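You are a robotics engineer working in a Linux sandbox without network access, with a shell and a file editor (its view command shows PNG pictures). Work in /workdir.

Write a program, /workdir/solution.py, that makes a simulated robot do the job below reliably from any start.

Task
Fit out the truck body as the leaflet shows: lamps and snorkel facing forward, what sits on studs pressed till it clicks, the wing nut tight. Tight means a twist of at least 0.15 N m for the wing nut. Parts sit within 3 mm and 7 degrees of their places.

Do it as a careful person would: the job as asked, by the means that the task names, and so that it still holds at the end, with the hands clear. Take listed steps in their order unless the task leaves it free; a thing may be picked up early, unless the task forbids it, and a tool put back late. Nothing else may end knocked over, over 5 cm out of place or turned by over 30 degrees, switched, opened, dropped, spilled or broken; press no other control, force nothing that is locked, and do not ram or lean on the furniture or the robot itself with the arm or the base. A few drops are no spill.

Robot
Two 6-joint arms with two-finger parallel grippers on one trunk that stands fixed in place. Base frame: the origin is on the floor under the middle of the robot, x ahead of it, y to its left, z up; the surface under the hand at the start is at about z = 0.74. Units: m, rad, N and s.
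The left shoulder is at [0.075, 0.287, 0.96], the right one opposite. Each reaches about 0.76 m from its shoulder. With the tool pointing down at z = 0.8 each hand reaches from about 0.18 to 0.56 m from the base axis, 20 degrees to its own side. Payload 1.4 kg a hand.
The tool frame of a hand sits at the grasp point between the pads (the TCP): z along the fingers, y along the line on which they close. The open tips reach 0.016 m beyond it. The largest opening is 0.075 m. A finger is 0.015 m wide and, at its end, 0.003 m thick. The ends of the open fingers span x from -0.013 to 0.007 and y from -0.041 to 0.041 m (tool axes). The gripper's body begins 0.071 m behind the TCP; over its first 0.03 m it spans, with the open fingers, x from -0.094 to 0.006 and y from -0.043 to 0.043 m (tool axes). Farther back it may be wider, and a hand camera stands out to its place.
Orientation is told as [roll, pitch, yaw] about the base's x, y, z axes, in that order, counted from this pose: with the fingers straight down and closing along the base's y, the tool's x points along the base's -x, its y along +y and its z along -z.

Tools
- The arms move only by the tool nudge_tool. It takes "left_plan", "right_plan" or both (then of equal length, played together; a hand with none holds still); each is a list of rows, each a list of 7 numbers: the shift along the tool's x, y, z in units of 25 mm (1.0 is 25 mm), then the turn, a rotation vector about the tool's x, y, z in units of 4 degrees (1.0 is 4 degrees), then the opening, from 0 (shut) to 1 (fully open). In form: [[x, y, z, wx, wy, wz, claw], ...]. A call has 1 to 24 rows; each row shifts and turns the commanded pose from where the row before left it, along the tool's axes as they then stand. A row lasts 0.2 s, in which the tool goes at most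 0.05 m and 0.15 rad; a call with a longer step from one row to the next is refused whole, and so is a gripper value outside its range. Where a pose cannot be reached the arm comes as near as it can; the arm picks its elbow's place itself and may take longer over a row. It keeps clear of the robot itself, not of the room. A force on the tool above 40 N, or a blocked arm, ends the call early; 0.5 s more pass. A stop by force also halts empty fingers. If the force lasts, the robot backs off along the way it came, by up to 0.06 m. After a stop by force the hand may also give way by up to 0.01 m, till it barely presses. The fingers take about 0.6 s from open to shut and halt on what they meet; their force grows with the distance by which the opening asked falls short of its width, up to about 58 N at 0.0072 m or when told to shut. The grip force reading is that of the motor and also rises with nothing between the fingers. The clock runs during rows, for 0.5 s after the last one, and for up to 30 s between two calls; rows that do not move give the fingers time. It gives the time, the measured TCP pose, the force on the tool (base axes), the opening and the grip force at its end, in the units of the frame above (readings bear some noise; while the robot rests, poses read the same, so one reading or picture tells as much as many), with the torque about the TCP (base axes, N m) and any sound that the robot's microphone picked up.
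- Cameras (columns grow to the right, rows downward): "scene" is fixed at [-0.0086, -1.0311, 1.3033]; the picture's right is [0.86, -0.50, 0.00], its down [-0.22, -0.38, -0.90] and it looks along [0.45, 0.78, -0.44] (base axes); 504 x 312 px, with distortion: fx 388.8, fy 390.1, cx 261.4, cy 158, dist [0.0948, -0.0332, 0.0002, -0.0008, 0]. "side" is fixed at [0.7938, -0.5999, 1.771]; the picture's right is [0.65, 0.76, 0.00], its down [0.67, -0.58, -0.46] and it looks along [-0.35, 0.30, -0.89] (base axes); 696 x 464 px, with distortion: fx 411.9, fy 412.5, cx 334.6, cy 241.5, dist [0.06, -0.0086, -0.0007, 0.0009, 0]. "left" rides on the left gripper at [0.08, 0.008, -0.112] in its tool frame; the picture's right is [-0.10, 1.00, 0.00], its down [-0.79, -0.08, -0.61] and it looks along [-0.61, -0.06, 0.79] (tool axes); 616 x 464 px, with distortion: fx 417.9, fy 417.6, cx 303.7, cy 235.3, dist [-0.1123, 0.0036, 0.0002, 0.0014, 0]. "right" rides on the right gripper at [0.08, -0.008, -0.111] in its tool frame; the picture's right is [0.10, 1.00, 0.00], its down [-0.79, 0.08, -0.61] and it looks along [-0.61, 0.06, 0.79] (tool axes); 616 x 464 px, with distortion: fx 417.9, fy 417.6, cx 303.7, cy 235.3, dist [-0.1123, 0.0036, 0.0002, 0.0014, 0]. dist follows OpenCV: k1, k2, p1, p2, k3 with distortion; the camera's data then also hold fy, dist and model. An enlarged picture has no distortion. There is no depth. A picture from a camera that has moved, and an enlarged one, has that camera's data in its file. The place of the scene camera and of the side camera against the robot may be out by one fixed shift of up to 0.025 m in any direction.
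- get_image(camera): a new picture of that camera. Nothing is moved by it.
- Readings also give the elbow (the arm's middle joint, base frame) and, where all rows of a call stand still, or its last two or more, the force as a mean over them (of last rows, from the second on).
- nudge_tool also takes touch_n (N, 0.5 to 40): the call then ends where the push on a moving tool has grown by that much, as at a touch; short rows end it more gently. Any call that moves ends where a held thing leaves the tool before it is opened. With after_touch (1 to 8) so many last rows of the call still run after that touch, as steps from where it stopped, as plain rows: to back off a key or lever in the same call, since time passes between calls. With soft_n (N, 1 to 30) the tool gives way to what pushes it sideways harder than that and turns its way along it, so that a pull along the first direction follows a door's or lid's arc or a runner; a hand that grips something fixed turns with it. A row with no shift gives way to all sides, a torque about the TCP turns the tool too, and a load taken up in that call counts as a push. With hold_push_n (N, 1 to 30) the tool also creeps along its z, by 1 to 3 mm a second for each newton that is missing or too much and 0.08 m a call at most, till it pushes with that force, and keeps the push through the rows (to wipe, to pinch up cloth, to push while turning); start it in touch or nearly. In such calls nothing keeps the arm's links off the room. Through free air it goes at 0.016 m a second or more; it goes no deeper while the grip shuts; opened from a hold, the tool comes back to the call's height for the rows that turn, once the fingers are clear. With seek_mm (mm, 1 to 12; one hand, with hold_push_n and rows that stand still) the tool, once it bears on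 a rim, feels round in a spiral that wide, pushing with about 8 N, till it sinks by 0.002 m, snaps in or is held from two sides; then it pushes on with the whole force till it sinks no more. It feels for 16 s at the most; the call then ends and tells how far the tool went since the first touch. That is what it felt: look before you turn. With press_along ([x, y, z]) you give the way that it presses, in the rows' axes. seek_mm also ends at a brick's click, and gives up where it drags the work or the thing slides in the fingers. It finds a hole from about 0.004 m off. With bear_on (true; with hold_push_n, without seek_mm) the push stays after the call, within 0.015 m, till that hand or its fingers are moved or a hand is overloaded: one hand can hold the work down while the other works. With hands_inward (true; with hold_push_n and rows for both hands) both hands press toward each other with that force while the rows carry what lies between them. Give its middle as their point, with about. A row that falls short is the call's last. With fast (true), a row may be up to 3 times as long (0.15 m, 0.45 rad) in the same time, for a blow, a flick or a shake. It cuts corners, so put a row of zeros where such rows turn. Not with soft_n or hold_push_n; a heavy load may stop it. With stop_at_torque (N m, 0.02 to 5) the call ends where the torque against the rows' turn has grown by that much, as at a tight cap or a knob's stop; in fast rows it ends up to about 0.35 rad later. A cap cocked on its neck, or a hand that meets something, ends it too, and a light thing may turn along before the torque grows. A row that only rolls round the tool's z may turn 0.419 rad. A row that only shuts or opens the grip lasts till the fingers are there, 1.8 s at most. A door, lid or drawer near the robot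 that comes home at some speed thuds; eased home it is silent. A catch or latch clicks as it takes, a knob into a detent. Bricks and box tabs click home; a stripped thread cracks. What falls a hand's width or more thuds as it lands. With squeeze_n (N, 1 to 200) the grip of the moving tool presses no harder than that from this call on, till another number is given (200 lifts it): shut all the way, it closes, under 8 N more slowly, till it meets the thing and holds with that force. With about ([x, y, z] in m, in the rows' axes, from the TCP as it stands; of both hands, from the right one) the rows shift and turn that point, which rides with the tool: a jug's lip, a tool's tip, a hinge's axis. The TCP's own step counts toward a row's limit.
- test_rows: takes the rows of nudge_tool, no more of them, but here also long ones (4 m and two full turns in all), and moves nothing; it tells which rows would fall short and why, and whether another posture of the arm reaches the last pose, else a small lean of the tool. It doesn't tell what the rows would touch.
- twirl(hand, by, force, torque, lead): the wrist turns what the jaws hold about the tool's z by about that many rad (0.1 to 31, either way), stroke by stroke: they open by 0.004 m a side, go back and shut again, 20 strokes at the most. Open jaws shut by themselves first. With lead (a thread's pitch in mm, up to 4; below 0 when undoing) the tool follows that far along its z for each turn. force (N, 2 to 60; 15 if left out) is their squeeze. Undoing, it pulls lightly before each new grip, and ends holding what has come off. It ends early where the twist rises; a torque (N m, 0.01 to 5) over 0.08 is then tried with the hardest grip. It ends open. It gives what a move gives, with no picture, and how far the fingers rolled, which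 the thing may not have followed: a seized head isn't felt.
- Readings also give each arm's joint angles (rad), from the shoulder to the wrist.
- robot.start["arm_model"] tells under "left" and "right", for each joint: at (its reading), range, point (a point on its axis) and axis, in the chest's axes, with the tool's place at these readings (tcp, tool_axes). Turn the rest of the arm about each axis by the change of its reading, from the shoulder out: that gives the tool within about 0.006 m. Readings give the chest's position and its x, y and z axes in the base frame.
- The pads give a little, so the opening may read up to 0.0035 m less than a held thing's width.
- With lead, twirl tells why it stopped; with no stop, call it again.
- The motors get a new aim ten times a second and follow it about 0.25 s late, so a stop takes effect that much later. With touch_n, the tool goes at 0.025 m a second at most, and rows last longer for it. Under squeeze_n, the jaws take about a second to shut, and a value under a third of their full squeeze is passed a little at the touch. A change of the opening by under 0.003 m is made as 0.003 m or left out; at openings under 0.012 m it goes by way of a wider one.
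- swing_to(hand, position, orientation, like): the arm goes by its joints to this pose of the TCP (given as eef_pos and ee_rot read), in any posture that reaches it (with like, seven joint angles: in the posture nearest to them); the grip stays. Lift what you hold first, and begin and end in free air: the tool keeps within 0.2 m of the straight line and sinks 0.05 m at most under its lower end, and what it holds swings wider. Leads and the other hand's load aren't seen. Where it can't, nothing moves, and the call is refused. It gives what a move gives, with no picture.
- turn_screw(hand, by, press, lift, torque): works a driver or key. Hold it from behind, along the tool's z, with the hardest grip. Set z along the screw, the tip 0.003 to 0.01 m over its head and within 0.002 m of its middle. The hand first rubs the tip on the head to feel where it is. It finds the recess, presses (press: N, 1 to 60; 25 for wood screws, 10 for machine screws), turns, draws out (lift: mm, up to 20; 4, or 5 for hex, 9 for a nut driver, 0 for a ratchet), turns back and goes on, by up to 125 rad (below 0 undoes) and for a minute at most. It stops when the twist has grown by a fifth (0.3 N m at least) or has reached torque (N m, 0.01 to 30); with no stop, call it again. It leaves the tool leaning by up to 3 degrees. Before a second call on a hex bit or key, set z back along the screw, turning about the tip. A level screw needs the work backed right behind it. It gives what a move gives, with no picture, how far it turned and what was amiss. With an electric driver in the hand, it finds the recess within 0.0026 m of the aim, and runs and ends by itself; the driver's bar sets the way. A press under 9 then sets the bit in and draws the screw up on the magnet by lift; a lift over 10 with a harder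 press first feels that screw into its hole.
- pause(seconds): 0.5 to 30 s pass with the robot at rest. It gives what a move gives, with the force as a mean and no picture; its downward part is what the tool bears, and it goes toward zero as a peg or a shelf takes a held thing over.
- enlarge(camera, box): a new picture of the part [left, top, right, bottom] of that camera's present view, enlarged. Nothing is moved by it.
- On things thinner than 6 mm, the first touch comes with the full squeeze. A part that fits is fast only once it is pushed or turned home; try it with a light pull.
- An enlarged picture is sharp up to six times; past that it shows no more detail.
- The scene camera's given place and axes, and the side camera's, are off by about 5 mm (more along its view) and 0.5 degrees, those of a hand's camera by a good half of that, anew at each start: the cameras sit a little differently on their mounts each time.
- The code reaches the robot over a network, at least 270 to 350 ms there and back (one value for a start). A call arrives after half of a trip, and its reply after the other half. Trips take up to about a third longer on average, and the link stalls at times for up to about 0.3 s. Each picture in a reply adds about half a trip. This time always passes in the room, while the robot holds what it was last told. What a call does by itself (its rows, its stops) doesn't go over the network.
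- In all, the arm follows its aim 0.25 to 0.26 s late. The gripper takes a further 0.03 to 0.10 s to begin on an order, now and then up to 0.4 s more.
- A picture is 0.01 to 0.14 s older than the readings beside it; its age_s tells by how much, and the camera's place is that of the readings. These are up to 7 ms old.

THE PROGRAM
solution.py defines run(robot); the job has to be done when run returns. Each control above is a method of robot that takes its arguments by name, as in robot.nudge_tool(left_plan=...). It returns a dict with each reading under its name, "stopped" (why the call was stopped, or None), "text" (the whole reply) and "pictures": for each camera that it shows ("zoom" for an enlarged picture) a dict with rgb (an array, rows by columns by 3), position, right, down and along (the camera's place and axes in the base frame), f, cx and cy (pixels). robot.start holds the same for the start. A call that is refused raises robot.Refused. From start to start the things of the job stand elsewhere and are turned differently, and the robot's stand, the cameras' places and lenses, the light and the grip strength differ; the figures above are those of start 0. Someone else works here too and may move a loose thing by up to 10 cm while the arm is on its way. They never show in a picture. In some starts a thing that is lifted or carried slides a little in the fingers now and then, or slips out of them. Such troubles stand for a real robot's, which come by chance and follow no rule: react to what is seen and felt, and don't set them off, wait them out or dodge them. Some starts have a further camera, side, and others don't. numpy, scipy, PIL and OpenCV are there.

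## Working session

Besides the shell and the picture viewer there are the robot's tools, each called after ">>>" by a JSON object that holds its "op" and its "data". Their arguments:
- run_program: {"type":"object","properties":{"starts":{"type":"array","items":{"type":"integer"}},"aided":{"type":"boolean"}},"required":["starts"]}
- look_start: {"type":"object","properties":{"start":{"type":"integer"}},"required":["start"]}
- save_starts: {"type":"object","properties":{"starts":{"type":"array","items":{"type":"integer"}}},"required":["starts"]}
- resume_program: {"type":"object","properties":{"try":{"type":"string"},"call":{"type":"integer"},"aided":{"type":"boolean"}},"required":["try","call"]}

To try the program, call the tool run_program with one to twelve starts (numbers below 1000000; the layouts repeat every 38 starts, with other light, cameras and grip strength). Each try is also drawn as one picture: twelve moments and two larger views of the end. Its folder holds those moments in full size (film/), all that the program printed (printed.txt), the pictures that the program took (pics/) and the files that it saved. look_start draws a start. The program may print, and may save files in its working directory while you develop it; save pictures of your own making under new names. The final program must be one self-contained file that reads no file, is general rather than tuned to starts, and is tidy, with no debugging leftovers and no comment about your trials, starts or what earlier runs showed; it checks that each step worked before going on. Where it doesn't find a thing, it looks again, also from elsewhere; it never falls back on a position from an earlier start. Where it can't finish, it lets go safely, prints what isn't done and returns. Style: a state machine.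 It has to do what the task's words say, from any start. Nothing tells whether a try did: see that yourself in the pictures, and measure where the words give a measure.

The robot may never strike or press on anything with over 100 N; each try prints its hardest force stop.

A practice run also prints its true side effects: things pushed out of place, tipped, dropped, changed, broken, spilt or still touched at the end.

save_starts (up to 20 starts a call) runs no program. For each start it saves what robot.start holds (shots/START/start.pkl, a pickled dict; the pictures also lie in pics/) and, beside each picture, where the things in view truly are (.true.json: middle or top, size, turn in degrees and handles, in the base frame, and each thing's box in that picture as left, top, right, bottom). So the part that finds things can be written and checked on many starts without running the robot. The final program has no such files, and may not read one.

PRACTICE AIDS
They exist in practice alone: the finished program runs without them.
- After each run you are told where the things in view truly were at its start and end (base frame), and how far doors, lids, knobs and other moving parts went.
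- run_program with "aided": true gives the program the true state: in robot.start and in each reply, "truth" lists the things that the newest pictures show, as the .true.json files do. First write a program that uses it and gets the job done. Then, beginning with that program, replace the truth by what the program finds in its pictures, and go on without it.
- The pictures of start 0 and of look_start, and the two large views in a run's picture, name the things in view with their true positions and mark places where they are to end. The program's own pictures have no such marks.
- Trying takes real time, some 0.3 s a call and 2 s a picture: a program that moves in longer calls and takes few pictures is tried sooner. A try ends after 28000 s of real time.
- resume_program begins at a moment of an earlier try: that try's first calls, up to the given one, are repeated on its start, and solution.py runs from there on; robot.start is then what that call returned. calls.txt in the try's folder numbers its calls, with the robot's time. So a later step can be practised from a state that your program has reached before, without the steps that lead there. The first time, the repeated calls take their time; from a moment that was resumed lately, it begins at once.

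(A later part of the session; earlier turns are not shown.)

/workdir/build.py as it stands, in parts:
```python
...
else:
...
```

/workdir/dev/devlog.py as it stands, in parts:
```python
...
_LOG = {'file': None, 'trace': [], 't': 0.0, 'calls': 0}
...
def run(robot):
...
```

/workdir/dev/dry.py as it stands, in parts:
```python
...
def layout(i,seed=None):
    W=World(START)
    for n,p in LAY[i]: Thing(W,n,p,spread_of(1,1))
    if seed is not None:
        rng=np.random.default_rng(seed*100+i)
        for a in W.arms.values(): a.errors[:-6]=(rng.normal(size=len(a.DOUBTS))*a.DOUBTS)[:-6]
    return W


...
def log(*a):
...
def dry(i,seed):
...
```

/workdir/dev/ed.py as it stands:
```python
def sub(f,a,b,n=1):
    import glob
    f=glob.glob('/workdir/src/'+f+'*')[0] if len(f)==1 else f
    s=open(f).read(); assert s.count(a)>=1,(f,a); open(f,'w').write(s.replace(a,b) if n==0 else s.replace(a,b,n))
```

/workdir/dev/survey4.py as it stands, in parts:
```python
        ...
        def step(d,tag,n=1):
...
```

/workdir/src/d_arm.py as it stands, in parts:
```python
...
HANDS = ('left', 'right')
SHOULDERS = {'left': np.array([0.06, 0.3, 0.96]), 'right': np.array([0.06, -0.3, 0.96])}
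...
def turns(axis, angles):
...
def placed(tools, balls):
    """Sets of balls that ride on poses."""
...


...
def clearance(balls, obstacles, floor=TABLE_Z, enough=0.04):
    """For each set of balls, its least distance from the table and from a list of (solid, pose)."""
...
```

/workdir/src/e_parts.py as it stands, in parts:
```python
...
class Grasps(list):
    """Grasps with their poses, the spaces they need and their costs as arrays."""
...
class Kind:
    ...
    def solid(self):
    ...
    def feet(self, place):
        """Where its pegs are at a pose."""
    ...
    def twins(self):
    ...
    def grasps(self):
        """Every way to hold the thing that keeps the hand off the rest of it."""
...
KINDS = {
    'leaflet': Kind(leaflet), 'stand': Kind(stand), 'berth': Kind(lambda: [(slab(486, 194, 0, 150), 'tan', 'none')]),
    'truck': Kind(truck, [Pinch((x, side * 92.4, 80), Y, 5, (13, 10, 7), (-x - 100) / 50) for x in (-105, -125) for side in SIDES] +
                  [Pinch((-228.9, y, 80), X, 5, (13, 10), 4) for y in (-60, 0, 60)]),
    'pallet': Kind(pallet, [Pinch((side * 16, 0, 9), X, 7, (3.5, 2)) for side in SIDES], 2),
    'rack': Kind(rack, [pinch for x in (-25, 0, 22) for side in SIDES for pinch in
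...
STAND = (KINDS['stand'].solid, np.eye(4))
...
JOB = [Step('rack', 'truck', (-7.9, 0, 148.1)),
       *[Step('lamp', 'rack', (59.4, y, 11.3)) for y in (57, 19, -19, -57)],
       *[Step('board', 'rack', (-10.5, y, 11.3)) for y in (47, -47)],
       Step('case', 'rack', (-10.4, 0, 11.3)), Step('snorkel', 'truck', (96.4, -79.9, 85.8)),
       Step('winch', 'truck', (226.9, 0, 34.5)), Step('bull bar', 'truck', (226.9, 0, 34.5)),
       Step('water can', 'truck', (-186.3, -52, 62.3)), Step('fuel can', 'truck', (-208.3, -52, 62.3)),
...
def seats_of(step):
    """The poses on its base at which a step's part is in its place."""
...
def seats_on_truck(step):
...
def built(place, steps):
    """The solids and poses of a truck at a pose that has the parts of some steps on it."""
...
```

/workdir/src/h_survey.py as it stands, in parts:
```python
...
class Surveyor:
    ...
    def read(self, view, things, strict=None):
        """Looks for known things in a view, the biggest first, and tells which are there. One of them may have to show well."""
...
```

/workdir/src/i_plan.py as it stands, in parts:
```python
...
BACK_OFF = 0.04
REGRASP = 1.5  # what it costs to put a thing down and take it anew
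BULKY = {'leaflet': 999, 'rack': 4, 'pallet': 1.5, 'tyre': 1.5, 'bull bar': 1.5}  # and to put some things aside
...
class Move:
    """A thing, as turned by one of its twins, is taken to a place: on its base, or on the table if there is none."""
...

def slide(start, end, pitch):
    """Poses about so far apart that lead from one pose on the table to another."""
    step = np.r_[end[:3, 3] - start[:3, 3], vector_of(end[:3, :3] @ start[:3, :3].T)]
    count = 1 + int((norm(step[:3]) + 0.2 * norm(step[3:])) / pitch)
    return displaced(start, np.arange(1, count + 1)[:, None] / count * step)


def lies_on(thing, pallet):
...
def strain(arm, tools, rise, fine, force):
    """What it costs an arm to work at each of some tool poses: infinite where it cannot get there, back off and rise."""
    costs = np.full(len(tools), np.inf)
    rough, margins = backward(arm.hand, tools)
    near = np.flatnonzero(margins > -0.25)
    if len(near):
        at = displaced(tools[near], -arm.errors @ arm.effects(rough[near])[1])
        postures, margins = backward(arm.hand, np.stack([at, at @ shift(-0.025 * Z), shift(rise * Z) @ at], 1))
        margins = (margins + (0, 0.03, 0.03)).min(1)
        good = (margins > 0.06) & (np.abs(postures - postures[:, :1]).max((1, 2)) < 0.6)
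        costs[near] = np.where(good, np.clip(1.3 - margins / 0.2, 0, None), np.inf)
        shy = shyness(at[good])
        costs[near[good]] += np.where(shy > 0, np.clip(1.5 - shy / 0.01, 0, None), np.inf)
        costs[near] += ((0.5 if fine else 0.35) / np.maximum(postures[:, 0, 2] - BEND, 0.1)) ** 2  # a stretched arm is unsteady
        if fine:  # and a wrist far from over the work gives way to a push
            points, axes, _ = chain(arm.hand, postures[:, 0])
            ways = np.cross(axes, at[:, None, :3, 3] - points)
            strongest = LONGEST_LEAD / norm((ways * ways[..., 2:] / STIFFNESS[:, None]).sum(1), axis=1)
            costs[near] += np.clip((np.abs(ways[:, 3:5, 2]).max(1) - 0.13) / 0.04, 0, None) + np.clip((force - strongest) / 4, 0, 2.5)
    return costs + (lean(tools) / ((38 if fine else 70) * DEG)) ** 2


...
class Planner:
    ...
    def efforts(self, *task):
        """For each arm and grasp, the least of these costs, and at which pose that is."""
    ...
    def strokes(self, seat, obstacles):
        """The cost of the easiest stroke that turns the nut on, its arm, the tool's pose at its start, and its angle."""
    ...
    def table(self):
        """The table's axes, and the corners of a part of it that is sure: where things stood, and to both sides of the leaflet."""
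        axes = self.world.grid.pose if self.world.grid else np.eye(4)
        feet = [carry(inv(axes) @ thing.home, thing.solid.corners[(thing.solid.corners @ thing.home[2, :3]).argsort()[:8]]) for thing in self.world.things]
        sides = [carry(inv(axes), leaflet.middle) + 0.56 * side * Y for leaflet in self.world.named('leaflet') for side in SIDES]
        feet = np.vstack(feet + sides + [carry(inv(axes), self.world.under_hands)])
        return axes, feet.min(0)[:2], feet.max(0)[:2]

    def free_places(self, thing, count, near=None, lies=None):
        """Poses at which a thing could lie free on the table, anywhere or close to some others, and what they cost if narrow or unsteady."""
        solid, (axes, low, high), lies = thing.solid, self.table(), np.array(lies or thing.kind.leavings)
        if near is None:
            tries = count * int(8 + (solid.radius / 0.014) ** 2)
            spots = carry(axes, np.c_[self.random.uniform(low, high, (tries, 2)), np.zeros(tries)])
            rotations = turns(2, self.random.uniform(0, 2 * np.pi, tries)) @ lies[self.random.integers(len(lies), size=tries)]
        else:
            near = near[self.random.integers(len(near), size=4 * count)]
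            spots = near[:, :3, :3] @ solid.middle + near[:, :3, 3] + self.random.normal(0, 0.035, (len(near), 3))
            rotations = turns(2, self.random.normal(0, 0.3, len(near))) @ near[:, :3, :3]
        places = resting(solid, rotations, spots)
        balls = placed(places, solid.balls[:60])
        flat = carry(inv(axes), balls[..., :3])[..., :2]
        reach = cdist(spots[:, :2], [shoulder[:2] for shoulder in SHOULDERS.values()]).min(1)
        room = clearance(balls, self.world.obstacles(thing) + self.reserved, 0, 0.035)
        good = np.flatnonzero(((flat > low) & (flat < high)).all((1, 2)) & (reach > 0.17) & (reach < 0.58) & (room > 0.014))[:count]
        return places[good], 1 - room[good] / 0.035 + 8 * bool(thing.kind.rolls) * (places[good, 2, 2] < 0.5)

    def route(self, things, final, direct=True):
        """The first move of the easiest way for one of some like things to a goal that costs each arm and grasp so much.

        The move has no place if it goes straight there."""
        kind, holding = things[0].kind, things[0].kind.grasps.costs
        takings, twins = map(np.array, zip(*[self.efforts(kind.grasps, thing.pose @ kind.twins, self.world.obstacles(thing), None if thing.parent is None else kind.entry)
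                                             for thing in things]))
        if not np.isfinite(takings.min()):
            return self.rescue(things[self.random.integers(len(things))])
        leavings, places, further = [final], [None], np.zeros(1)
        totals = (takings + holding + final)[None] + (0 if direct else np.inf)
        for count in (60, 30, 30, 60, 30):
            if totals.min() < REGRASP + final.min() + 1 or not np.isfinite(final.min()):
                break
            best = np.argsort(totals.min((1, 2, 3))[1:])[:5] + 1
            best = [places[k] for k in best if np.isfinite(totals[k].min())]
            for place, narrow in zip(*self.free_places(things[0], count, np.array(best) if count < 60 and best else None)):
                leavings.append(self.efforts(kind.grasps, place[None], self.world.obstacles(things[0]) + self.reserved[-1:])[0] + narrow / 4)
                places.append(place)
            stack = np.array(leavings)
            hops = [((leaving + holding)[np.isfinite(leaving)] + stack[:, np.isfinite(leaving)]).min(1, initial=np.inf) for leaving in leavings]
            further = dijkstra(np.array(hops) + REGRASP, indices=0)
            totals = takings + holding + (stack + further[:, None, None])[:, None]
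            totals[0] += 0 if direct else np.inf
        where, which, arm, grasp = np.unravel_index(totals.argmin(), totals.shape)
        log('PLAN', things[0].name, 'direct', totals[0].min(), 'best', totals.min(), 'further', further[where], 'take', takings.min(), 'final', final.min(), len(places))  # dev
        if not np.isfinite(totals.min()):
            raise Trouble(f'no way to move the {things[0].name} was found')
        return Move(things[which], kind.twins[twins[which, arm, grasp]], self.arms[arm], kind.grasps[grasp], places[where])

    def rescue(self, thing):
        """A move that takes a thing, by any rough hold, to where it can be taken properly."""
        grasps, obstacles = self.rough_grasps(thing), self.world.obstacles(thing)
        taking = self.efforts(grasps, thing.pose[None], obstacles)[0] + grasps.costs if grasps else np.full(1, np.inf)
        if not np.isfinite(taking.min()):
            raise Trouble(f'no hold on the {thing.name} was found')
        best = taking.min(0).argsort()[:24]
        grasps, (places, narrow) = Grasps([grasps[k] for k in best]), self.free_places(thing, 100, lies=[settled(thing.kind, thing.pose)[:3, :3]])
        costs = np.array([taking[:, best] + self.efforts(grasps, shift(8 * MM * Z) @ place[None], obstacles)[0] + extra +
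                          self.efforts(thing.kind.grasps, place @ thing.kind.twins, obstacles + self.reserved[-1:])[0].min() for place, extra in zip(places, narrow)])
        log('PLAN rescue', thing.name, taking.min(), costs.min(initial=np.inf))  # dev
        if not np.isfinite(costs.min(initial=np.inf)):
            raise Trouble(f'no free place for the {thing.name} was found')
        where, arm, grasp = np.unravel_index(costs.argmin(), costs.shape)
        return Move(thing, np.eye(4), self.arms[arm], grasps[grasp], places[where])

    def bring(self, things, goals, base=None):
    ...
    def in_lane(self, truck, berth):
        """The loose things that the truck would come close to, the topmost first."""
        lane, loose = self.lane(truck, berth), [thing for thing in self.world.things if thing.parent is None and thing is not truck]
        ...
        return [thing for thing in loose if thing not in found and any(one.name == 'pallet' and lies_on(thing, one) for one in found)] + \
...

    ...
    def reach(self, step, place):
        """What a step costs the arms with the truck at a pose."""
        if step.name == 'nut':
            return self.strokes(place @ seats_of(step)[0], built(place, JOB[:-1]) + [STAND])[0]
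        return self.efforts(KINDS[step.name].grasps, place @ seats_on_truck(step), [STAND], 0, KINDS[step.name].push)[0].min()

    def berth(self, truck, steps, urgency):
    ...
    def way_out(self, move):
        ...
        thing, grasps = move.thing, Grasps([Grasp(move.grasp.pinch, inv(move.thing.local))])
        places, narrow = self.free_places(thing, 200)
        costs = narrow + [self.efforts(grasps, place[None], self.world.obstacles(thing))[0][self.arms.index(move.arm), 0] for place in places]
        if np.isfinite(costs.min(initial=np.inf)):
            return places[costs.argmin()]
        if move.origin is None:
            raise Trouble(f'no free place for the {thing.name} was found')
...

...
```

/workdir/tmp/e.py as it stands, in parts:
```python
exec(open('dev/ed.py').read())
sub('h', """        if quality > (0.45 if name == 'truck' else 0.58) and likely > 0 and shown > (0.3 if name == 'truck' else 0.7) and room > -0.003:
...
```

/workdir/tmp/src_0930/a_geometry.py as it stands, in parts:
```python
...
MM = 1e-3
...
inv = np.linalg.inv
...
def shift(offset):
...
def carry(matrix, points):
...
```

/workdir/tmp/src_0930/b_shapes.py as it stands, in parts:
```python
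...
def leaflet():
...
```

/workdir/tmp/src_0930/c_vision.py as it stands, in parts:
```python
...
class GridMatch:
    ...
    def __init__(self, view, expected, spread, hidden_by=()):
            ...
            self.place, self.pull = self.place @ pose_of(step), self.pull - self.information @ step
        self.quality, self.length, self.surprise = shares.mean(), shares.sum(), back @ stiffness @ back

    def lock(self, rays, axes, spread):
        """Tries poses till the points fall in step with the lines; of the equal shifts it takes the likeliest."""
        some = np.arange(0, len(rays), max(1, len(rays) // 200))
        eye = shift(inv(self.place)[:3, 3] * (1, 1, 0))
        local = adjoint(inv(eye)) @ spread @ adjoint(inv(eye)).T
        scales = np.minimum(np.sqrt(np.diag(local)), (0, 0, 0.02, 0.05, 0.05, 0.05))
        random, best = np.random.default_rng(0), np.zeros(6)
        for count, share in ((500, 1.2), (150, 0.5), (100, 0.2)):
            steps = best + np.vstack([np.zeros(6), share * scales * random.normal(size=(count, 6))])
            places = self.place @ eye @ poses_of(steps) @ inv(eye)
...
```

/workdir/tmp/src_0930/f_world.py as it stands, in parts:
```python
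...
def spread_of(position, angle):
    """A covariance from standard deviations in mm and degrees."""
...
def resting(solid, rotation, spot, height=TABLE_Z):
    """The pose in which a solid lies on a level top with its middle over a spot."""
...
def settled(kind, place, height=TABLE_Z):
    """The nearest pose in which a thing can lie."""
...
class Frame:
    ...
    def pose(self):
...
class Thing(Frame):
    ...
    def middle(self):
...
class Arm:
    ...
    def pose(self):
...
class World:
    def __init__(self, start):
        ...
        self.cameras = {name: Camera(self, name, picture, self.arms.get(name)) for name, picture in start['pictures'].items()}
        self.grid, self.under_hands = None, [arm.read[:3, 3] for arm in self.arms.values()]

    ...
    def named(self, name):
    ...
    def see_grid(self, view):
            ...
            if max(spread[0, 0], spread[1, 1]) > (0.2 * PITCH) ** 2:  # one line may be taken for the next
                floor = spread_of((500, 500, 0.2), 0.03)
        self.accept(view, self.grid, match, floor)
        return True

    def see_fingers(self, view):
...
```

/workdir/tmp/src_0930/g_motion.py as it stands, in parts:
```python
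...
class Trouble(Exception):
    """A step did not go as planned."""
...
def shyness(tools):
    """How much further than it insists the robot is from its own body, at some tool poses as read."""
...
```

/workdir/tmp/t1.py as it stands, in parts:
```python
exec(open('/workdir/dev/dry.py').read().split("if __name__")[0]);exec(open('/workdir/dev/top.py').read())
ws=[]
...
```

```bash
cd /workdir; export OMP_NUM_THREADS=1; grep -n "def obstacles" -A8 src/f_world.py; grep -n "def snap" -A22 dev/*.py build.py | head -60; grep -n "def shyness" -A14 src/*.py; grep -n "def settled" -A12 src/*.py; grep -n "def resting" -A8 src/*.py
```

```text
270:    def obstacles(self, *left_out):
271-        things = self.things + [thing for thing in self.lost if thing.name == 'truck' or thing.parent is not None]
272-        solids = [(thing.solid, thing.pose) for thing in things if not any(thing.rides_on(frame) for frame in left_out)]
273-        return solids + [STAND]
274-
275-    def named(self, name):
276-        return [thing for thing in self.things if thing.name == name]
277-
278-    # -------- pictures
dev/devlog.py:27:def snap(world, view, things=None, name=None):
dev/devlog.py-28-    if not _LOG.get('snap', True): return
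dev/devlog.py-29-    scene = world.scene(view.camera.pose @ view.offset)
dev/devlog.py-30-    im = (255 * (view.rgb.clip(0, 255) / 255) ** .7).astype(np.uint8)
dev/devlog.py-31-    for k, t in enumerate(world.things):
dev/devlog.py-32-        if things is None or t in things:
dev/devlog.py-33-            for u in Outline(view, scene, k, 300).pixels: im[int(round(u[1])), int(round(u[0]))] = (255, 0, 255) if t.parent in world.arms.values() else (0, 255, 0)
dev/devlog.py-34-    if name is None:
dev/devlog.py-35-        _LOG['calls'] += 1; name = f"v{_LOG['calls']:03d}_{int(_LOG['t'])}_{view.camera.name}.jpg"; log('   ->', name)
dev/devlog.py-36-    if name: cv2.imwrite(name, im[..., ::-1], [1, 85])
dev/devlog.py-37-    if name and globals().get('DUMP', True):
dev/devlog.py-38-        arm = view.camera.parent
dev/devlog.py-39-        pickle.dump(dict(pic={**view.picture, 'rgb': cv2.imencode('.jpg', np.ascontiguousarray(view.picture['rgb']), [1, 97])[1]}, C=view.camera.pose, rel=view.offset, gain=view.gain,
dev/devlog.py-40-                         mount=view.camera.local, hand=arm and arm.hand, w=arm and arm.width, grid=world.grid and world.grid.pose, truth=_LOG.get('truth'), t=_LOG['t'], q=arm and arm.q,
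dev/devlog.py-41-                         arms={h: (a.pose, a.width) for h, a in world.arms.items()},
dev/devlog.py-42-                         things=[(t.slots.start, t.name, t.pose, 'held' if isinstance(t.parent, Arm) else t.parent and t.parent.slots.start) for t in world.things]), open(name[:-3] + 'pk', 'wb'))
dev/devlog.py-43-    return im
dev/devlog.py-44-
dev/devlog.py-45-
dev/devlog.py-46-import io, zlib, base64, os
dev/devlog.py-47-
dev/devlog.py-48-
dev/devlog.py-49-class _P(pickle.Pickler):
src/g_motion.py:29:def shyness(tools):
src/g_motion.py-30-    """How much further than it insists the robot is from its own body, at some tool poses as read."""
src/g_motion.py-31-    return clearance(placed(tools, SHY_BALLS), [STAND], 0)
src/g_motion.py-32-
src/g_motion.py-33-
src/g_motion.py-34-def eased(rows):
src/g_motion.py-35-    """Shares of a way that starts and ends gently, for a way that would take so many rows at an even pace."""
src/g_motion.py-36-    count = 2 + int(1.3 * rows)
src/g_motion.py-37-    return (1 - np.cos(np.pi * np.arange(1, count + 1) / count))[:, None] / 2
src/g_motion.py-38-
src/g_motion.py-39-
src/g_motion.py-40-def wound(tool, point, angle):
src/g_motion.py-41-    """A pose turned clockwise about the upright line through a point."""
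src/g_motion.py-42-    return poses(turns(2, -angle), point) @ shift(-point) @ tool
src/g_motion.py-43-
src/f_world.py:26:def settled(kind, place, height=TABLE_Z):
src/f_world.py-27-    """The nearest pose in which a thing can lie."""
src/f_world.py-28-    options = [(rest, place @ twin) for rest in kind.lies for twin in kind.twins]
src/f_world.py-29-    rest, turned = max(options, key=lambda option: option[0][2] @ option[1][2, :3])
src/f_world.py-30-    turn = turned[:3, :3] @ rest.T
src/f_world.py-31-    rotation = rot_z(np.arctan2(turn[1, 0] - turn[0, 1], turn[0, 0] + turn[1, 1])) @ rest @ turned[:3, :3].T @ place[:3, :3]
src/f_world.py-32-    return resting(kind.solid, rotation, carry(place, kind.solid.middle), height)
src/f_world.py-33-
src/f_world.py-34-
src/f_world.py-35-def lying_spread(solid, place, position, yaw, tilt=0.3):
src/f_world.py-36-    return spread_about(place, carry(place, solid.middle), (position, position, 0.2), (tilt, tilt, yaw))
src/f_world.py-37-
src/f_world.py-38-
src/f_world.py:20:def resting(solid, rotation, spot, height=TABLE_Z):
src/f_world.py-21-    """The pose in which a solid lies on a level top with its middle over a spot."""
src/f_world.py-22-    bottom = (rotation[..., 2, :] @ solid.corners.T).min(-1, keepdims=True)
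src/f_world.py-23-    return poses(rotation, np.concatenate([spot[..., :2] - (rotation @ solid.middle)[..., :2], height - bottom], -1))
src/f_world.py-24-
src/f_world.py-25-
src/f_world.py-26-def settled(kind, place, height=TABLE_Z):
src/f_world.py-27-    """The nearest pose in which a thing can lie."""
src/f_world.py-28-    options = [(rest, place @ twin) for rest in kind.lies for twin in kind.twins]
```

```bash
cd /workdir; export OMP_NUM_THREADS=1; cat > tmp/e1.py <<'E'
exec(open('dev/ed.py').read())
sub('i', """        shy = shyness(at[good])
""", """        shy = np.minimum(shyness(at[good]), shyness(at[good] @ shift(-BACK_OFF * Z)) + 0.002)
""")
sub('i', '''"""The table's axes, and the corners of a part of it that is sure: where things stood, and to both sides of the leaflet."""''',
 '''"""The table's axes, and the corners of a part of it that is sure: where its grid showed or things stood, and to both sides of the leaflet."""''')
sub('i', """        return axes, feet.min(0)[:2], feet.max(0)[:2]

    def free_places(self, thing, count, near=None, lies=None):
        \"\"\"Poses at which a thing could lie free on the table, anywhere or close to some others, and what they cost if narrow or unsteady.\"\"\"
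        solid, (axes, low, high), lies = thing.solid, self.table(), np.array(lies or thing.kind.leavings)
        if near is None:
            tries = count * int(8 + (solid.radius / 0.014) ** 2)
            spots = carry(axes, np.c_[self.random.uniform(low, high, (tries, 2)), np.zeros(tries)])
            rotations = turns(2, self.random.uniform(0, 2 * np.pi, tries)) @ lies[self.random.integers(len(lies), size=tries)]
        else:
            near = near[self.random.integers(len(near), size=4 * count)]
            spots = near[:, :3, :3] @ solid.middle + near[:, :3, 3] + self.random.normal(0, 0.035, (len(near), 3))
            rotations = turns(2, self.random.normal(0, 0.3, len(near))) @ near[:, :3, :3]
        places = resting(solid, rotations, spots)
        balls = placed(places, solid.balls[:60])
        flat = carry(inv(axes), balls[..., :3])[..., :2]
        reach = cdist(spots[:, :2], [shoulder[:2] for shoulder in SHOULDERS.values()]).min(1)
        room = clearance(balls, self.world.obstacles(thing) + self.reserved, 0, 0.035)
        good = np.flatnonzero(((flat > low) & (flat < high)).all((1, 2)) & (reach > 0.17) & (reach < 0.58) & (room > 0.014))[:count]
        return places[good], 1 - room[good] / 0.035 + 8 * bool(thing.kind.rolls) * (places[good, 2, 2] < 0.5)
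""", """        sure = np.vstack([feet[:, :2], self.world.span])
        return axes, sure.min(0), sure.max(0)

    def scattered(self, solid, lies, farthest=ARMS_LENGTH, both=False):
        \"\"\"Poses of a solid all over the table, so far from a shoulder at most, or from both.\"\"\"
        axes, low, high = self.table()
        spots = carry(axes, np.c_[self.random.uniform(low, high, (12000, 2)), np.zeros(12000)])
        reach = np.sort(from_shoulders(spots))
        spots = spots[(reach[:, 0] > 0.17) & (reach[:, int(both)] < farthest)]
        return resting(solid, turns(2, self.random.uniform(0, 2 * np.pi, len(spots))) @ np.array(lies)[self.random.integers(len(lies), size=len(spots))], spots)

    def around(self, solid, places):
        \"\"\"Poses of a solid on the table that are close to some others.\"\"\"
        places = np.array(places)[self.random.integers(len(places), size=400)]
        spots = places[:, :3, :3] @ solid.middle + places[:, :3, 3] + self.random.normal(0, 0.035, (len(places), 3))
        return resting(solid, turns(2, self.random.normal(0, 0.3, len(places))) @ places[:, :3, :3], spots)

    def free(self, kind, places, obstacles, count):
        \"\"\"So many of some poses at which a kind of thing lies free on the table, each with what it costs if narrow or unsteady.\"\"\"
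        (axes, low, high), found = self.table(), []
        for some in np.array_split(places, 1 + len(places) // 400):
            balls = placed(some, kind.solid.balls[:60])
            flat, room = carry(inv(axes), balls[..., :3])[..., :2], clearance(balls, obstacles + self.reserved, 0, 0.035)
            good = ((flat > low) & (flat < high)).all((1, 2)) & (room > 0.014)
            found += zip(some[good], (1 - room / 0.035 + 8 * bool(kind.rolls) * (some[:, 2, 2] < 0.5))[good])
            if len(found) >= count:
                break
        return found[:count]
""")
sub('i', """        if not np.isfinite(takings.min()):
            return self.rescue(things[self.random.integers(len(things))])
        leavings, places, further = [final], [None], np.zeros(1)
        totals = (takings + holding + final)[None] + (0 if direct else np.inf)
        for count in (60, 30, 30, 60, 30):
            if totals.min() < REGRASP + final.min() + 1 or not np.isfinite(final.min()):
                break
            best = np.argsort(totals.min((1, 2, 3))[1:])[:5] + 1
            best = [places[k] for k in best if np.isfinite(totals[k].min())]
            for place, narrow in zip(*self.free_places(things[0], count, np.array(best) if count < 60 and best else None)):
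                leavings.append(self.efforts(kind.grasps, place[None], self.world.obstacles(things[0]) + self.reserved[-1:])[0] + narrow / 4)
                places.append(place)
""", """        leavings, places, further = [final], [None], np.zeros(1)
        totals = (takings + holding + final)[None] + (0 if direct else np.inf)
        obstacles, lies = self.world.obstacles(*things[:len(things) == 1]), kind.leavings
        for turn in range(10):
            if totals.min() < (REGRASP + final.min() + 1 if turn % 3 or turn < 6 else np.inf) or not np.isfinite(takings.min() + final.min()):
                break
            best = [places[k] for k in np.argsort(totals.min((1, 2, 3))[1:])[:5] + 1 if np.isfinite(totals[k].min())]
            lies = lies + [settled(kind, thing.pose)[:3, :3] for thing in things] * (turn == 5)
            tries = self.around(kind.solid, best) if best and turn % 3 else self.scattered(kind.solid, lies, ARMS_LENGTH + 0.012 * turn, direct and turn % 2)
            for place, narrow in self.free(kind, tries, obstacles, 30 if best and turn else 60):
                leavings.append(self.efforts(kind.grasps, place[None], obstacles + self.reserved[-1:])[0] + narrow / 4)
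                places.append(place)
""")
sub('i', """        if not np.isfinite(totals.min()):
            raise Trouble(f'no way to move the {things[0].name} was found')
        return Move(things[which], kind.twins[twins[which, arm, grasp]], self.arms[arm], kind.grasps[grasp], places[where])
""", """        if np.isfinite(totals.min()):
            return Move(things[which], kind.twins[twins[which, arm, grasp]], self.arms[arm], kind.grasps[grasp], places[where])
        stuck = [thing for thing, taking in zip(things, takings) if not np.isfinite(taking + np.array(leavings)[1:]).any()]
        if not stuck or not np.isfinite(final.min()):
            raise Trouble(f'no way to move the {things[0].name} was found')
        return self.rescue(stuck[self.random.integers(len(stuck))])
""")
sub('i', """        grasps, (places, narrow) = Grasps([grasps[k] for k in best]), self.free_places(thing, 100, lies=[settled(thing.kind, thing.pose)[:3, :3]])
        costs = np.array([taking[:, best] + self.efforts(grasps, shift(8 * MM * Z) @ place[None], obstacles)[0] + extra +
                          self.efforts(thing.kind.grasps, place @ thing.kind.twins, obstacles + self.reserved[-1:])[0].min() for place, extra in zip(places, narrow)])
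        log('PLAN rescue', thing.name, taking.min(), costs.min(initial=np.inf))  # dev
        if not np.isfinite(costs.min(initial=np.inf)):
            raise Trouble(f'no free place for the {thing.name} was found')
        where, arm, grasp = np.unravel_index(costs.argmin(), costs.shape)
        return Move(thing, np.eye(4), self.arms[arm], grasps[grasp], places[where])
""", """        grasps, least, move = Grasps([grasps[k] for k in best]), np.inf, None
        tries = self.scattered(thing.solid, [settled(thing.kind, thing.pose)[:3, :3]], ARMS_LENGTH + 0.03)
        for count, (place, narrow) in enumerate(self.free(thing.kind, tries, obstacles, 600)):
            costs = taking[:, best] + self.efforts(grasps, shift(8 * MM * Z) @ place[None], obstacles)[0] + narrow
            if costs.min() < least:
                costs += self.efforts(thing.kind.grasps, place @ thing.kind.twins, obstacles + self.reserved[-1:])[0].min()
            if costs.min() < least:
                least, (arm, grasp) = costs.min(), np.unravel_index(costs.argmin(), costs.shape)
                move = Move(thing, np.eye(4), self.arms[arm], grasps[grasp], place)
            if move and count > 150:
                break
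        log('PLAN rescue', thing.name, taking.min(), least)  # dev
        if not move:
            raise Trouble(f'no free place for the {thing.name} was found')
        return move
""")
sub('i', """        places, narrow = self.free_places(thing, 200)
        costs = narrow + [self.efforts(grasps, place[None], self.world.obstacles(thing))[0][self.arms.index(move.arm), 0] for place in places]
        if np.isfinite(costs.min(initial=np.inf)):
            return places[costs.argmin()]
""", """        obstacles = self.world.obstacles(thing)
        free = self.free(thing.kind, self.scattered(thing.solid, thing.kind.leavings), obstacles, 200)
        costs = np.array([narrow + self.efforts(grasps, place[None], obstacles)[0][self.arms.index(move.arm), 0] for place, narrow in free])
        if np.isfinite(costs.min(initial=np.inf)):
            return free[costs.argmin()][0]
""")
sub('i', """REGRASP = 1.5 """, """ARMS_LENGTH = 0.57  # how far from its shoulder a hand works on the table with ease
REGRASP = 1.5 """)
sub('i', """def slide(start""", """def from_shoulders(points):
    return cdist(points[:, :2], [SHOULDERS[hand][:2] for hand in HANDS])


def slide(start""")
sub('i', '''"""The loose things that the truck would come close to, the topmost first."""''', '''"""The loose things that the truck would come close to: what lies on another first, then the biggest."""''')
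sub('i', """        return [thing for thing in loose if thing not in found and any(one.name == 'pallet' and lies_on(thing, one) for one in found)] + \\
            sorted(found, key=lambda thing: thing.name == 'pallet')
""", """        above = [thing for thing in loose if any(one.name == 'pallet' and lies_on(thing, one) for one in found)]
        return above + sorted([thing for thing in found if thing not in above], key=lambda thing: -thing.solid.radius)
""")
sub('i', """        \"\"\"What a step costs the arms with the truck at a pose.\"\"\"
        if step.name == 'nut':
            return self.strokes(place @ seats_of(step)[0], built(place, JOB[:-1]) + [STAND])[0]
        return self.efforts(KINDS[step.name].grasps, place @ seats_on_truck(step), [STAND], 0, KINDS[step.name].push)[0].min()
""", """        \"\"\"What a step costs with the truck at a pose; more for an arm to which the parts must be passed.\"\"\"
        if step.name == 'nut':
            return self.strokes(place @ seats_of(step)[0], built(place, JOB[:-1]) + [STAND])[0]
        loose = np.reshape([thing.middle for thing in self.world.named(step.name) if thing.parent is None], (-1, 3))
        passing = REGRASP * (from_shoulders(loose) > ARMS_LENGTH).any(0)
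        return (self.efforts(KINDS[step.name].grasps, place @ seats_on_truck(step), [STAND], 0, KINDS[step.name].push)[0].min(1) + passing).min()
""")
sub('c', """        self.quality, self.length, self.surprise = shares.mean(), shares.sum(), back @ stiffness @ back

    def lock(""", """        self.quality, self.length, self.surprise = shares.mean(), shares.sum(), back @ stiffness @ back
        self.span = np.transpose([self.ends(points[(shares > 0.5) & (axes != axis)], axis) for axis in (0, 1)])

    @staticmethod
    def ends(points, axis):
        \"\"\"From where to where several of the lines along an axis run.\"\"\"
        lines = [np.sort(points[points[:, 1 - axis] == level, axis]) for level in np.unique(points[:, 1 - axis])]
        ends = np.sort([line[[5, -6]] for line in lines if len(line) > 25] + [(0, 0)] * 3, 0)
        return ends[2, 0], ends[-3, 1]

    def lock(""")
sub('f', """                floor = spread_of((500, 500, 0.2), 0.03)
""", """                floor = spread_of((500, 500, 0.2), 0.03)
            else:
                self.span = np.sort(np.vstack([self.span, 0.98 * match.span]), 0)[[0, -1]]
""")
sub('f', """        self.grid, self.under_hands = None, [""", """        self.grid, self.span, self.under_hands = None, np.zeros((2, 2)), [""")
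E
python tmp/e1.py; grep -n "HANDS =\|HANDS=" src/*.py; grep -n "self.arms = " src/f_world.py; python - <<'E'
s=open('/workdir/dev/dry.py').read()
s=s.replace("    if seed is not None:\n","    ly=W.named('leaflet')[0].middle[1];W.span=np.array([(.4,ly-.62),(.5,ly+.62)])\n    if seed is not None:\n",1)
open('/workdir/dev/dry.py','w').write(s)
E
(FAILS=6 python dev/dry.py 1 6 8 10 23 > tmp/o0.txt 2>&1 &) ; FAILS=6 python dev/dry.py 1 19 24 25 27 > tmp/o1.txt 2>&1; sleep 20; cat tmp/o0.txt tmp/o1.txt | cut -c1-330
```

```text
src/d_arm.py:5:HANDS = ('left', 'right')
183:        self.arms = {hand: Arm(self, hand, start) for hand in HANDS}
6 OK  17 44s t2399 puts 19 P tyre 99 [0.58 0.07]->[0.38 0.08] tow*2 rescue:tyre stroke180/6
8 OK  17 46s t2047 puts 15  nut 99 [0.52 0.01]->[0.44 0.12] tow*2 rescue:board rescue:nut stroke180/6
10 OK  17 57s t2253 puts 17 P snorkel 99 [ 0.57 -0.1 ]->[ 0.38 -0.16] tow*2 rescue:snorkel lax11 stroke180/6
23 BAD 17 59s t2341 puts 20 P lamp 99 [ 0.52 -0.1 ]->[0.38 0.08] tow*2 rescue:lamp {choose: no way to move the board was found} stroke180/6
19 OK  17 74s t2630 puts 22  winch 99 [ 0.41 -0.05]->[ 0.4  -0.24] rescue:lamp*2 tow*2 rescue:board lax11 rescue:winch rescue:extinguisher stroke180/0
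24 OK  17 52s t2593 puts 23 P lamp 3.5 [ 0.54 -0.21]->[ 0.38 -0.24] tow*2 lax11 stroke165/0
25 BAD 17 52s t2364 puts 19 P tyre 99 [ 0.62 -0.13]->[0.38 0.08] tow*2 rescue:tyre {fetch: the left arm cannot reach there} stroke180/6
27 OK  17 63s t2942 puts 28 P lamp 4.1 [ 0.54 -0.2 ]->[ 0.38 -0.24] tow*2 stroke165/0
```

```bash
cd /workdir; cat build.py; sed -n 1,26p dev/devlog.py; sed -n 46,140p dev/devlog.py; cat dev/g.sh
```

```text
"""python build.py [harness.py] [checkpoint.z]: dev build;  python build.py final : stripped build"""
import sys,glob,base64
text=''.join(open(f).read() for f in sorted(glob.glob('/workdir/src/*.py')))
if sys.argv[1:]==['final']: text=''.join(l for l in text.splitlines(True) if not l.rstrip().endswith('# dev'))
else:
    text+=open('/workdir/dev/devlog.py').read()+''.join('\n\n'+open('/workdir/dev/'+f).read() for f in sys.argv[1:] if f.endswith('.py'))
    text+=''.join('\nRESUME = %r\n'%base64.b64encode(open(f,'rb').read()) for f in sys.argv[1:] if f.endswith('.z'))
    text+=''.join('\n'+f+'\n' for f in sys.argv[1:] if '=' in f)
compile(text,'solution.py','exec');open('/workdir/solution.py','w').write(text);print(len(text.splitlines()),'lines')


# ---- development aids
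import pickle, time
UNITS = np.r_[[1e3] * 3, [1 / DEG] * 3]
_LOG = {'file': None, 'trace': [], 't': 0.0, 'calls': 0}


def log(*items):
    def fmt(v):
        if isinstance(v, (float, np.floating)): return f'{v:.2f}'
        if isinstance(v, np.ndarray): return '[' + ' '.join(f'{x:.2f}' if abs(x) < 100 and x != round(x) else f'{x:.0f}' for x in v.ravel()) + ']'
        return str(v)
    if _LOG['file'] is None: _LOG['file'] = open('log.txt', 'w', buffering=1)
    print(f"{_LOG['t']:6.1f}", *map(fmt, items), file=_LOG['file'])


def trace(driver, control, arguments):
    r = driver.reply; _LOG['t'] = r['time_s']
    _LOG['trace'].append({'control': control, 't': r['time_s'], 'hand': arguments.get('hand') or ('left' if 'left_plan' in arguments else 'right'),
                          **{h: (a.q.copy(), a.aim.copy(), a.learnt.copy(), a.force.copy(), a.width) for h, a in driver.world.arms.items()}})
    known = ('time_s', 'left', 'right', 'chest', 'stops so far', 'head pan')
    extra = [l for l in r['text'].split('\n') if not l.startswith(known)]
    if extra or r['stopped']: log('  !!', control, r['stopped'], extra)


import io, zlib, base64, os


class _P(pickle.Pickler):
    def persistent_id(self, o):
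        if isinstance(o, type) and globals().get(o.__name__) is o: return ('class', o.__name__)
        if isinstance(o, Kind): return ('kind', next(n for n, k in KINDS.items() if k is o))
        if isinstance(o, Counted): return ('robot', 0)
        if isinstance(o, Pinch):
            for n, k in KINDS.items():
                for i, pinch in enumerate(k.pinches):
                    if pinch is o: return ('pinch', n, i)
        if isinstance(o, Solid): return ('solid', next(n for n, k in KINDS.items() if k.__dict__.get('solid') is o))


class _U(pickle.Unpickler):
    def persistent_load(self, p):
        if p[0] == 'robot': return _LOG.get('robot')
        if p[0] == 'pinch': return KINDS[p[1]].pinches[p[2]]
        return globals()[p[1]] if p[0] == 'class' else KINDS[p[1]] if p[0] == 'kind' else KINDS[p[1]].solid


def _rebuild(cls):


def freeze(o):
    f = io.BytesIO(); _P(f, 4).dump(o); return zlib.compress(f.getvalue(), 1)


def thaw(b):
    return _U(io.BytesIO(zlib.decompress(b))).load()


def keep_case(tag, world, view=None, **info):
    if not _LOG.get('cases', True): return
    _LOG['case'] = _LOG.get('case', 0) + 1
    v = view and (view.camera.name, {**view.picture, 'rgb': cv2.imencode('.jpg', np.ascontiguousarray(view.picture['rgb']), [1, 97])[1]})
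    open(f"c{_LOG['case']:03d}_{tag}.z", 'wb').write(freeze((world, v, info)))
    log('   case', _LOG['case'])


def load_case(path):
    world, v, info = thaw(open(path, 'rb').read())
    view = v and world.cameras[v[0]].view({**v[1], 'rgb': cv2.imdecode(v[1]['rgb'], 1)})
    return world, view, info


class Counted:
    """The robot, with its calls counted."""
    def __init__(self, robot): self.robot, self.start, self.Refused, self.count = robot, robot.start, robot.Refused, 0
    def __getattr__(self, name):
        def call(**arguments):
            self.count += 1; r = getattr(self.robot, name)(**arguments); _LOG['t'] = r.get('time_s', _LOG['t']); _LOG['truth'] = r.get('truth', _LOG.get('truth')); return r
        return call


TRUE = {'truck': 'truck body', 'rack': 'roof rack', 'lamp': 'spot lamp', 'board': 'recovery board', 'case': 'cargo case', 'cooler': 'cool box',
        'extinguisher': 'model extinguisher', 'tyre': 'spare tyre', 'nut': 'wing nut'}


def truly(thing):
    """The true middle less the believed one (mm), and what else the truth tells."""
    t = _LOG.get('truth') or []
    t = [e for e in (t['things'] if isinstance(t, dict) else t) if e['name'] == TRUE.get(thing.name, thing.name) and 'centre' in e]
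    if not t: return 'TRUE -'
    e = min(t, key=lambda e: norm(thing.middle - e['centre']))
    return f"TRUE {((e['centre'] - thing.middle) / MM).round(1).tolist()} c {e['centre']} yaw {e['yaw']} tilt {e['tilt']} z {e['foot_top_z']}"


def checkpoint(driver, tag, extra=None):
    n = getattr(driver.robot, 'count', 0)
    open(f'k{n:04d}_{tag.replace(" ", "")}.z', 'wb').write(freeze((driver.world, n, extra))); log('== checkpoint', n, tag)


def begin(robot):
    robot = Counted(robot); extra = None
    if 'RESUME' in globals():
        world, robot.count, extra = thaw(base64.b64decode(RESUME))
    else: world = World(robot.start)
    for a in world.arms.values(): a.__dict__.setdefault('learnt', np.zeros((2, 6)))
    driver = Driver(robot, world); surveyor = Surveyor(driver)
    return world, driver, surveyor, extra


def guarded(function, world):
    import traceback
    t0 = time.process_time()
    try: function()
    except Exception: print(traceback.format_exc()[-700:]); log(traceback.format_exc())
    print('t', _LOG['t'], 'cpu', round(time.process_time() - t0), 'pics', _LOG['calls'])
    pickle.dump([(t.name, t.pose) for t in world.things], open('world.pkl', 'wb')); pickle.dump(_LOG['trace'], open('trace.pkl', 'wb'))


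def keep(job, tag=''):
#!/bin/bash
# g.sh run [pattern]: the main events of a run
grep -nE "${2:-TROUBLE|PLAN|TAKE|FIT|ENTERED|LEFT|POKE|PUT|!!|keep|press|Error}" /workdir/runs/$1*/log.txt | sed 's/^.*log.txt://; s/; the commanded.*//' | cut -c1-${3:-175}
```

```bash
cd /workdir; sed -n 140,200p dev/devlog.py
```

```text
def keep(job, tag=''):
    n = getattr(job.driver.robot, 'count', 0)
    job.driver.reply = {k: v for k, v in job.driver.reply.items() if k not in ('pictures', 'truth')}
    open(f'j{n:04d}_{len(job.fitted)}{tag}.z', 'wb').write(freeze((job, n))); log('== keep', n, len(job.fitted), tag)
    if len(job.fitted) >= globals().get('UNTIL', 99) or sum(job.failures.values()) >= globals().get('FAILS', 99): raise SystemExit


def run(robot):
    import traceback
    robot = _LOG['robot'] = Counted(robot); t0 = time.process_time()
    if 'RESUME' in globals():
        got = thaw(base64.b64decode(RESUME))
        if len(got) == 3: job, robot.count = Job(robot, got[0]), got[1]
        else: job, robot.count = got
        fresh = Job(robot, job.world)
        for a, b in ((job, fresh), (job.driver, fresh.driver), (job.planner, fresh.planner), (job.surveyor, fresh.surveyor), (job.hands, fresh.hands), (job.world, World(robot.start))):
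            for k, v in b.__dict__.items(): a.__dict__.setdefault(k, v)
        for a in job.world.arms.values(): a.__dict__.setdefault('learnt', np.zeros((2, 6))); a.__dict__.setdefault('hold', 0)
        job.hands.surveyor, job.hands.driver, job.surveyor.driver = job.surveyor, job.driver, job.driver
        if not isinstance(job.planner.shunned, list): job.planner.shunned = []
        job.failures.clear()
        state = getattr(job, globals().get('STATE', 'choose'))
    else: job = Job(robot, World(robot.start)); state = job.survey
    _LOG['job'] = job
    if 'PROFILE' in globals():
        import cProfile
        profile = cProfile.Profile(time.process_time); profile.enable(); log({k: v for k, v in os.environ.items() if 'THREAD' in k}, cv2.getNumThreads(), time.time())
    try:
        if 'hook' in globals(): state = hook(job) or state
        job.run(state)
    except SystemExit: pass
    except Exception: print(traceback.format_exc()[-600:]); log(traceback.format_exc())
    if 'PROFILE' in globals(): profile.disable(); profile.dump_stats('run.prof'); log(time.time())
    print('t', _LOG['t'], 'cpu', round(time.process_time() - t0), 'pics', _LOG['calls'], 'fitted', len(job.fitted), 'failures', sum(job.failures.values()))
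    pickle.dump([(t.name, t.pose) for t in job.world.things], open('world.pkl', 'wb')); pickle.dump(_LOG['trace'], open('trace.pkl', 'wb'))
```

```bash
cd /workdir; python - <<'E'
s=open('dev/devlog.py').read()
s=s.replace("""log('== keep', n, len(job.fitted), tag)
""","""log('== keep', n, len(job.fitted), tag, 'wall', round(time.time() - _LOG.setdefault('wall', time.time())), 'cpu', round(time.process_time()), 'span', job.world.span)
    if time.time() - _LOG['wall'] > 60 * globals().get('WALL', 999): raise SystemExit
""")
s=s.replace("    _LOG['job'] = job\n","    _LOG['job'], _LOG['wall'] = job, time.time()\n")
open('dev/devlog.py','w').write(s)
E
python build.py 'FAILS=9' 'WALL=62' 'PROFILE=1'; cp -r src tmp/src_1000
```

```text
3173 lines
```

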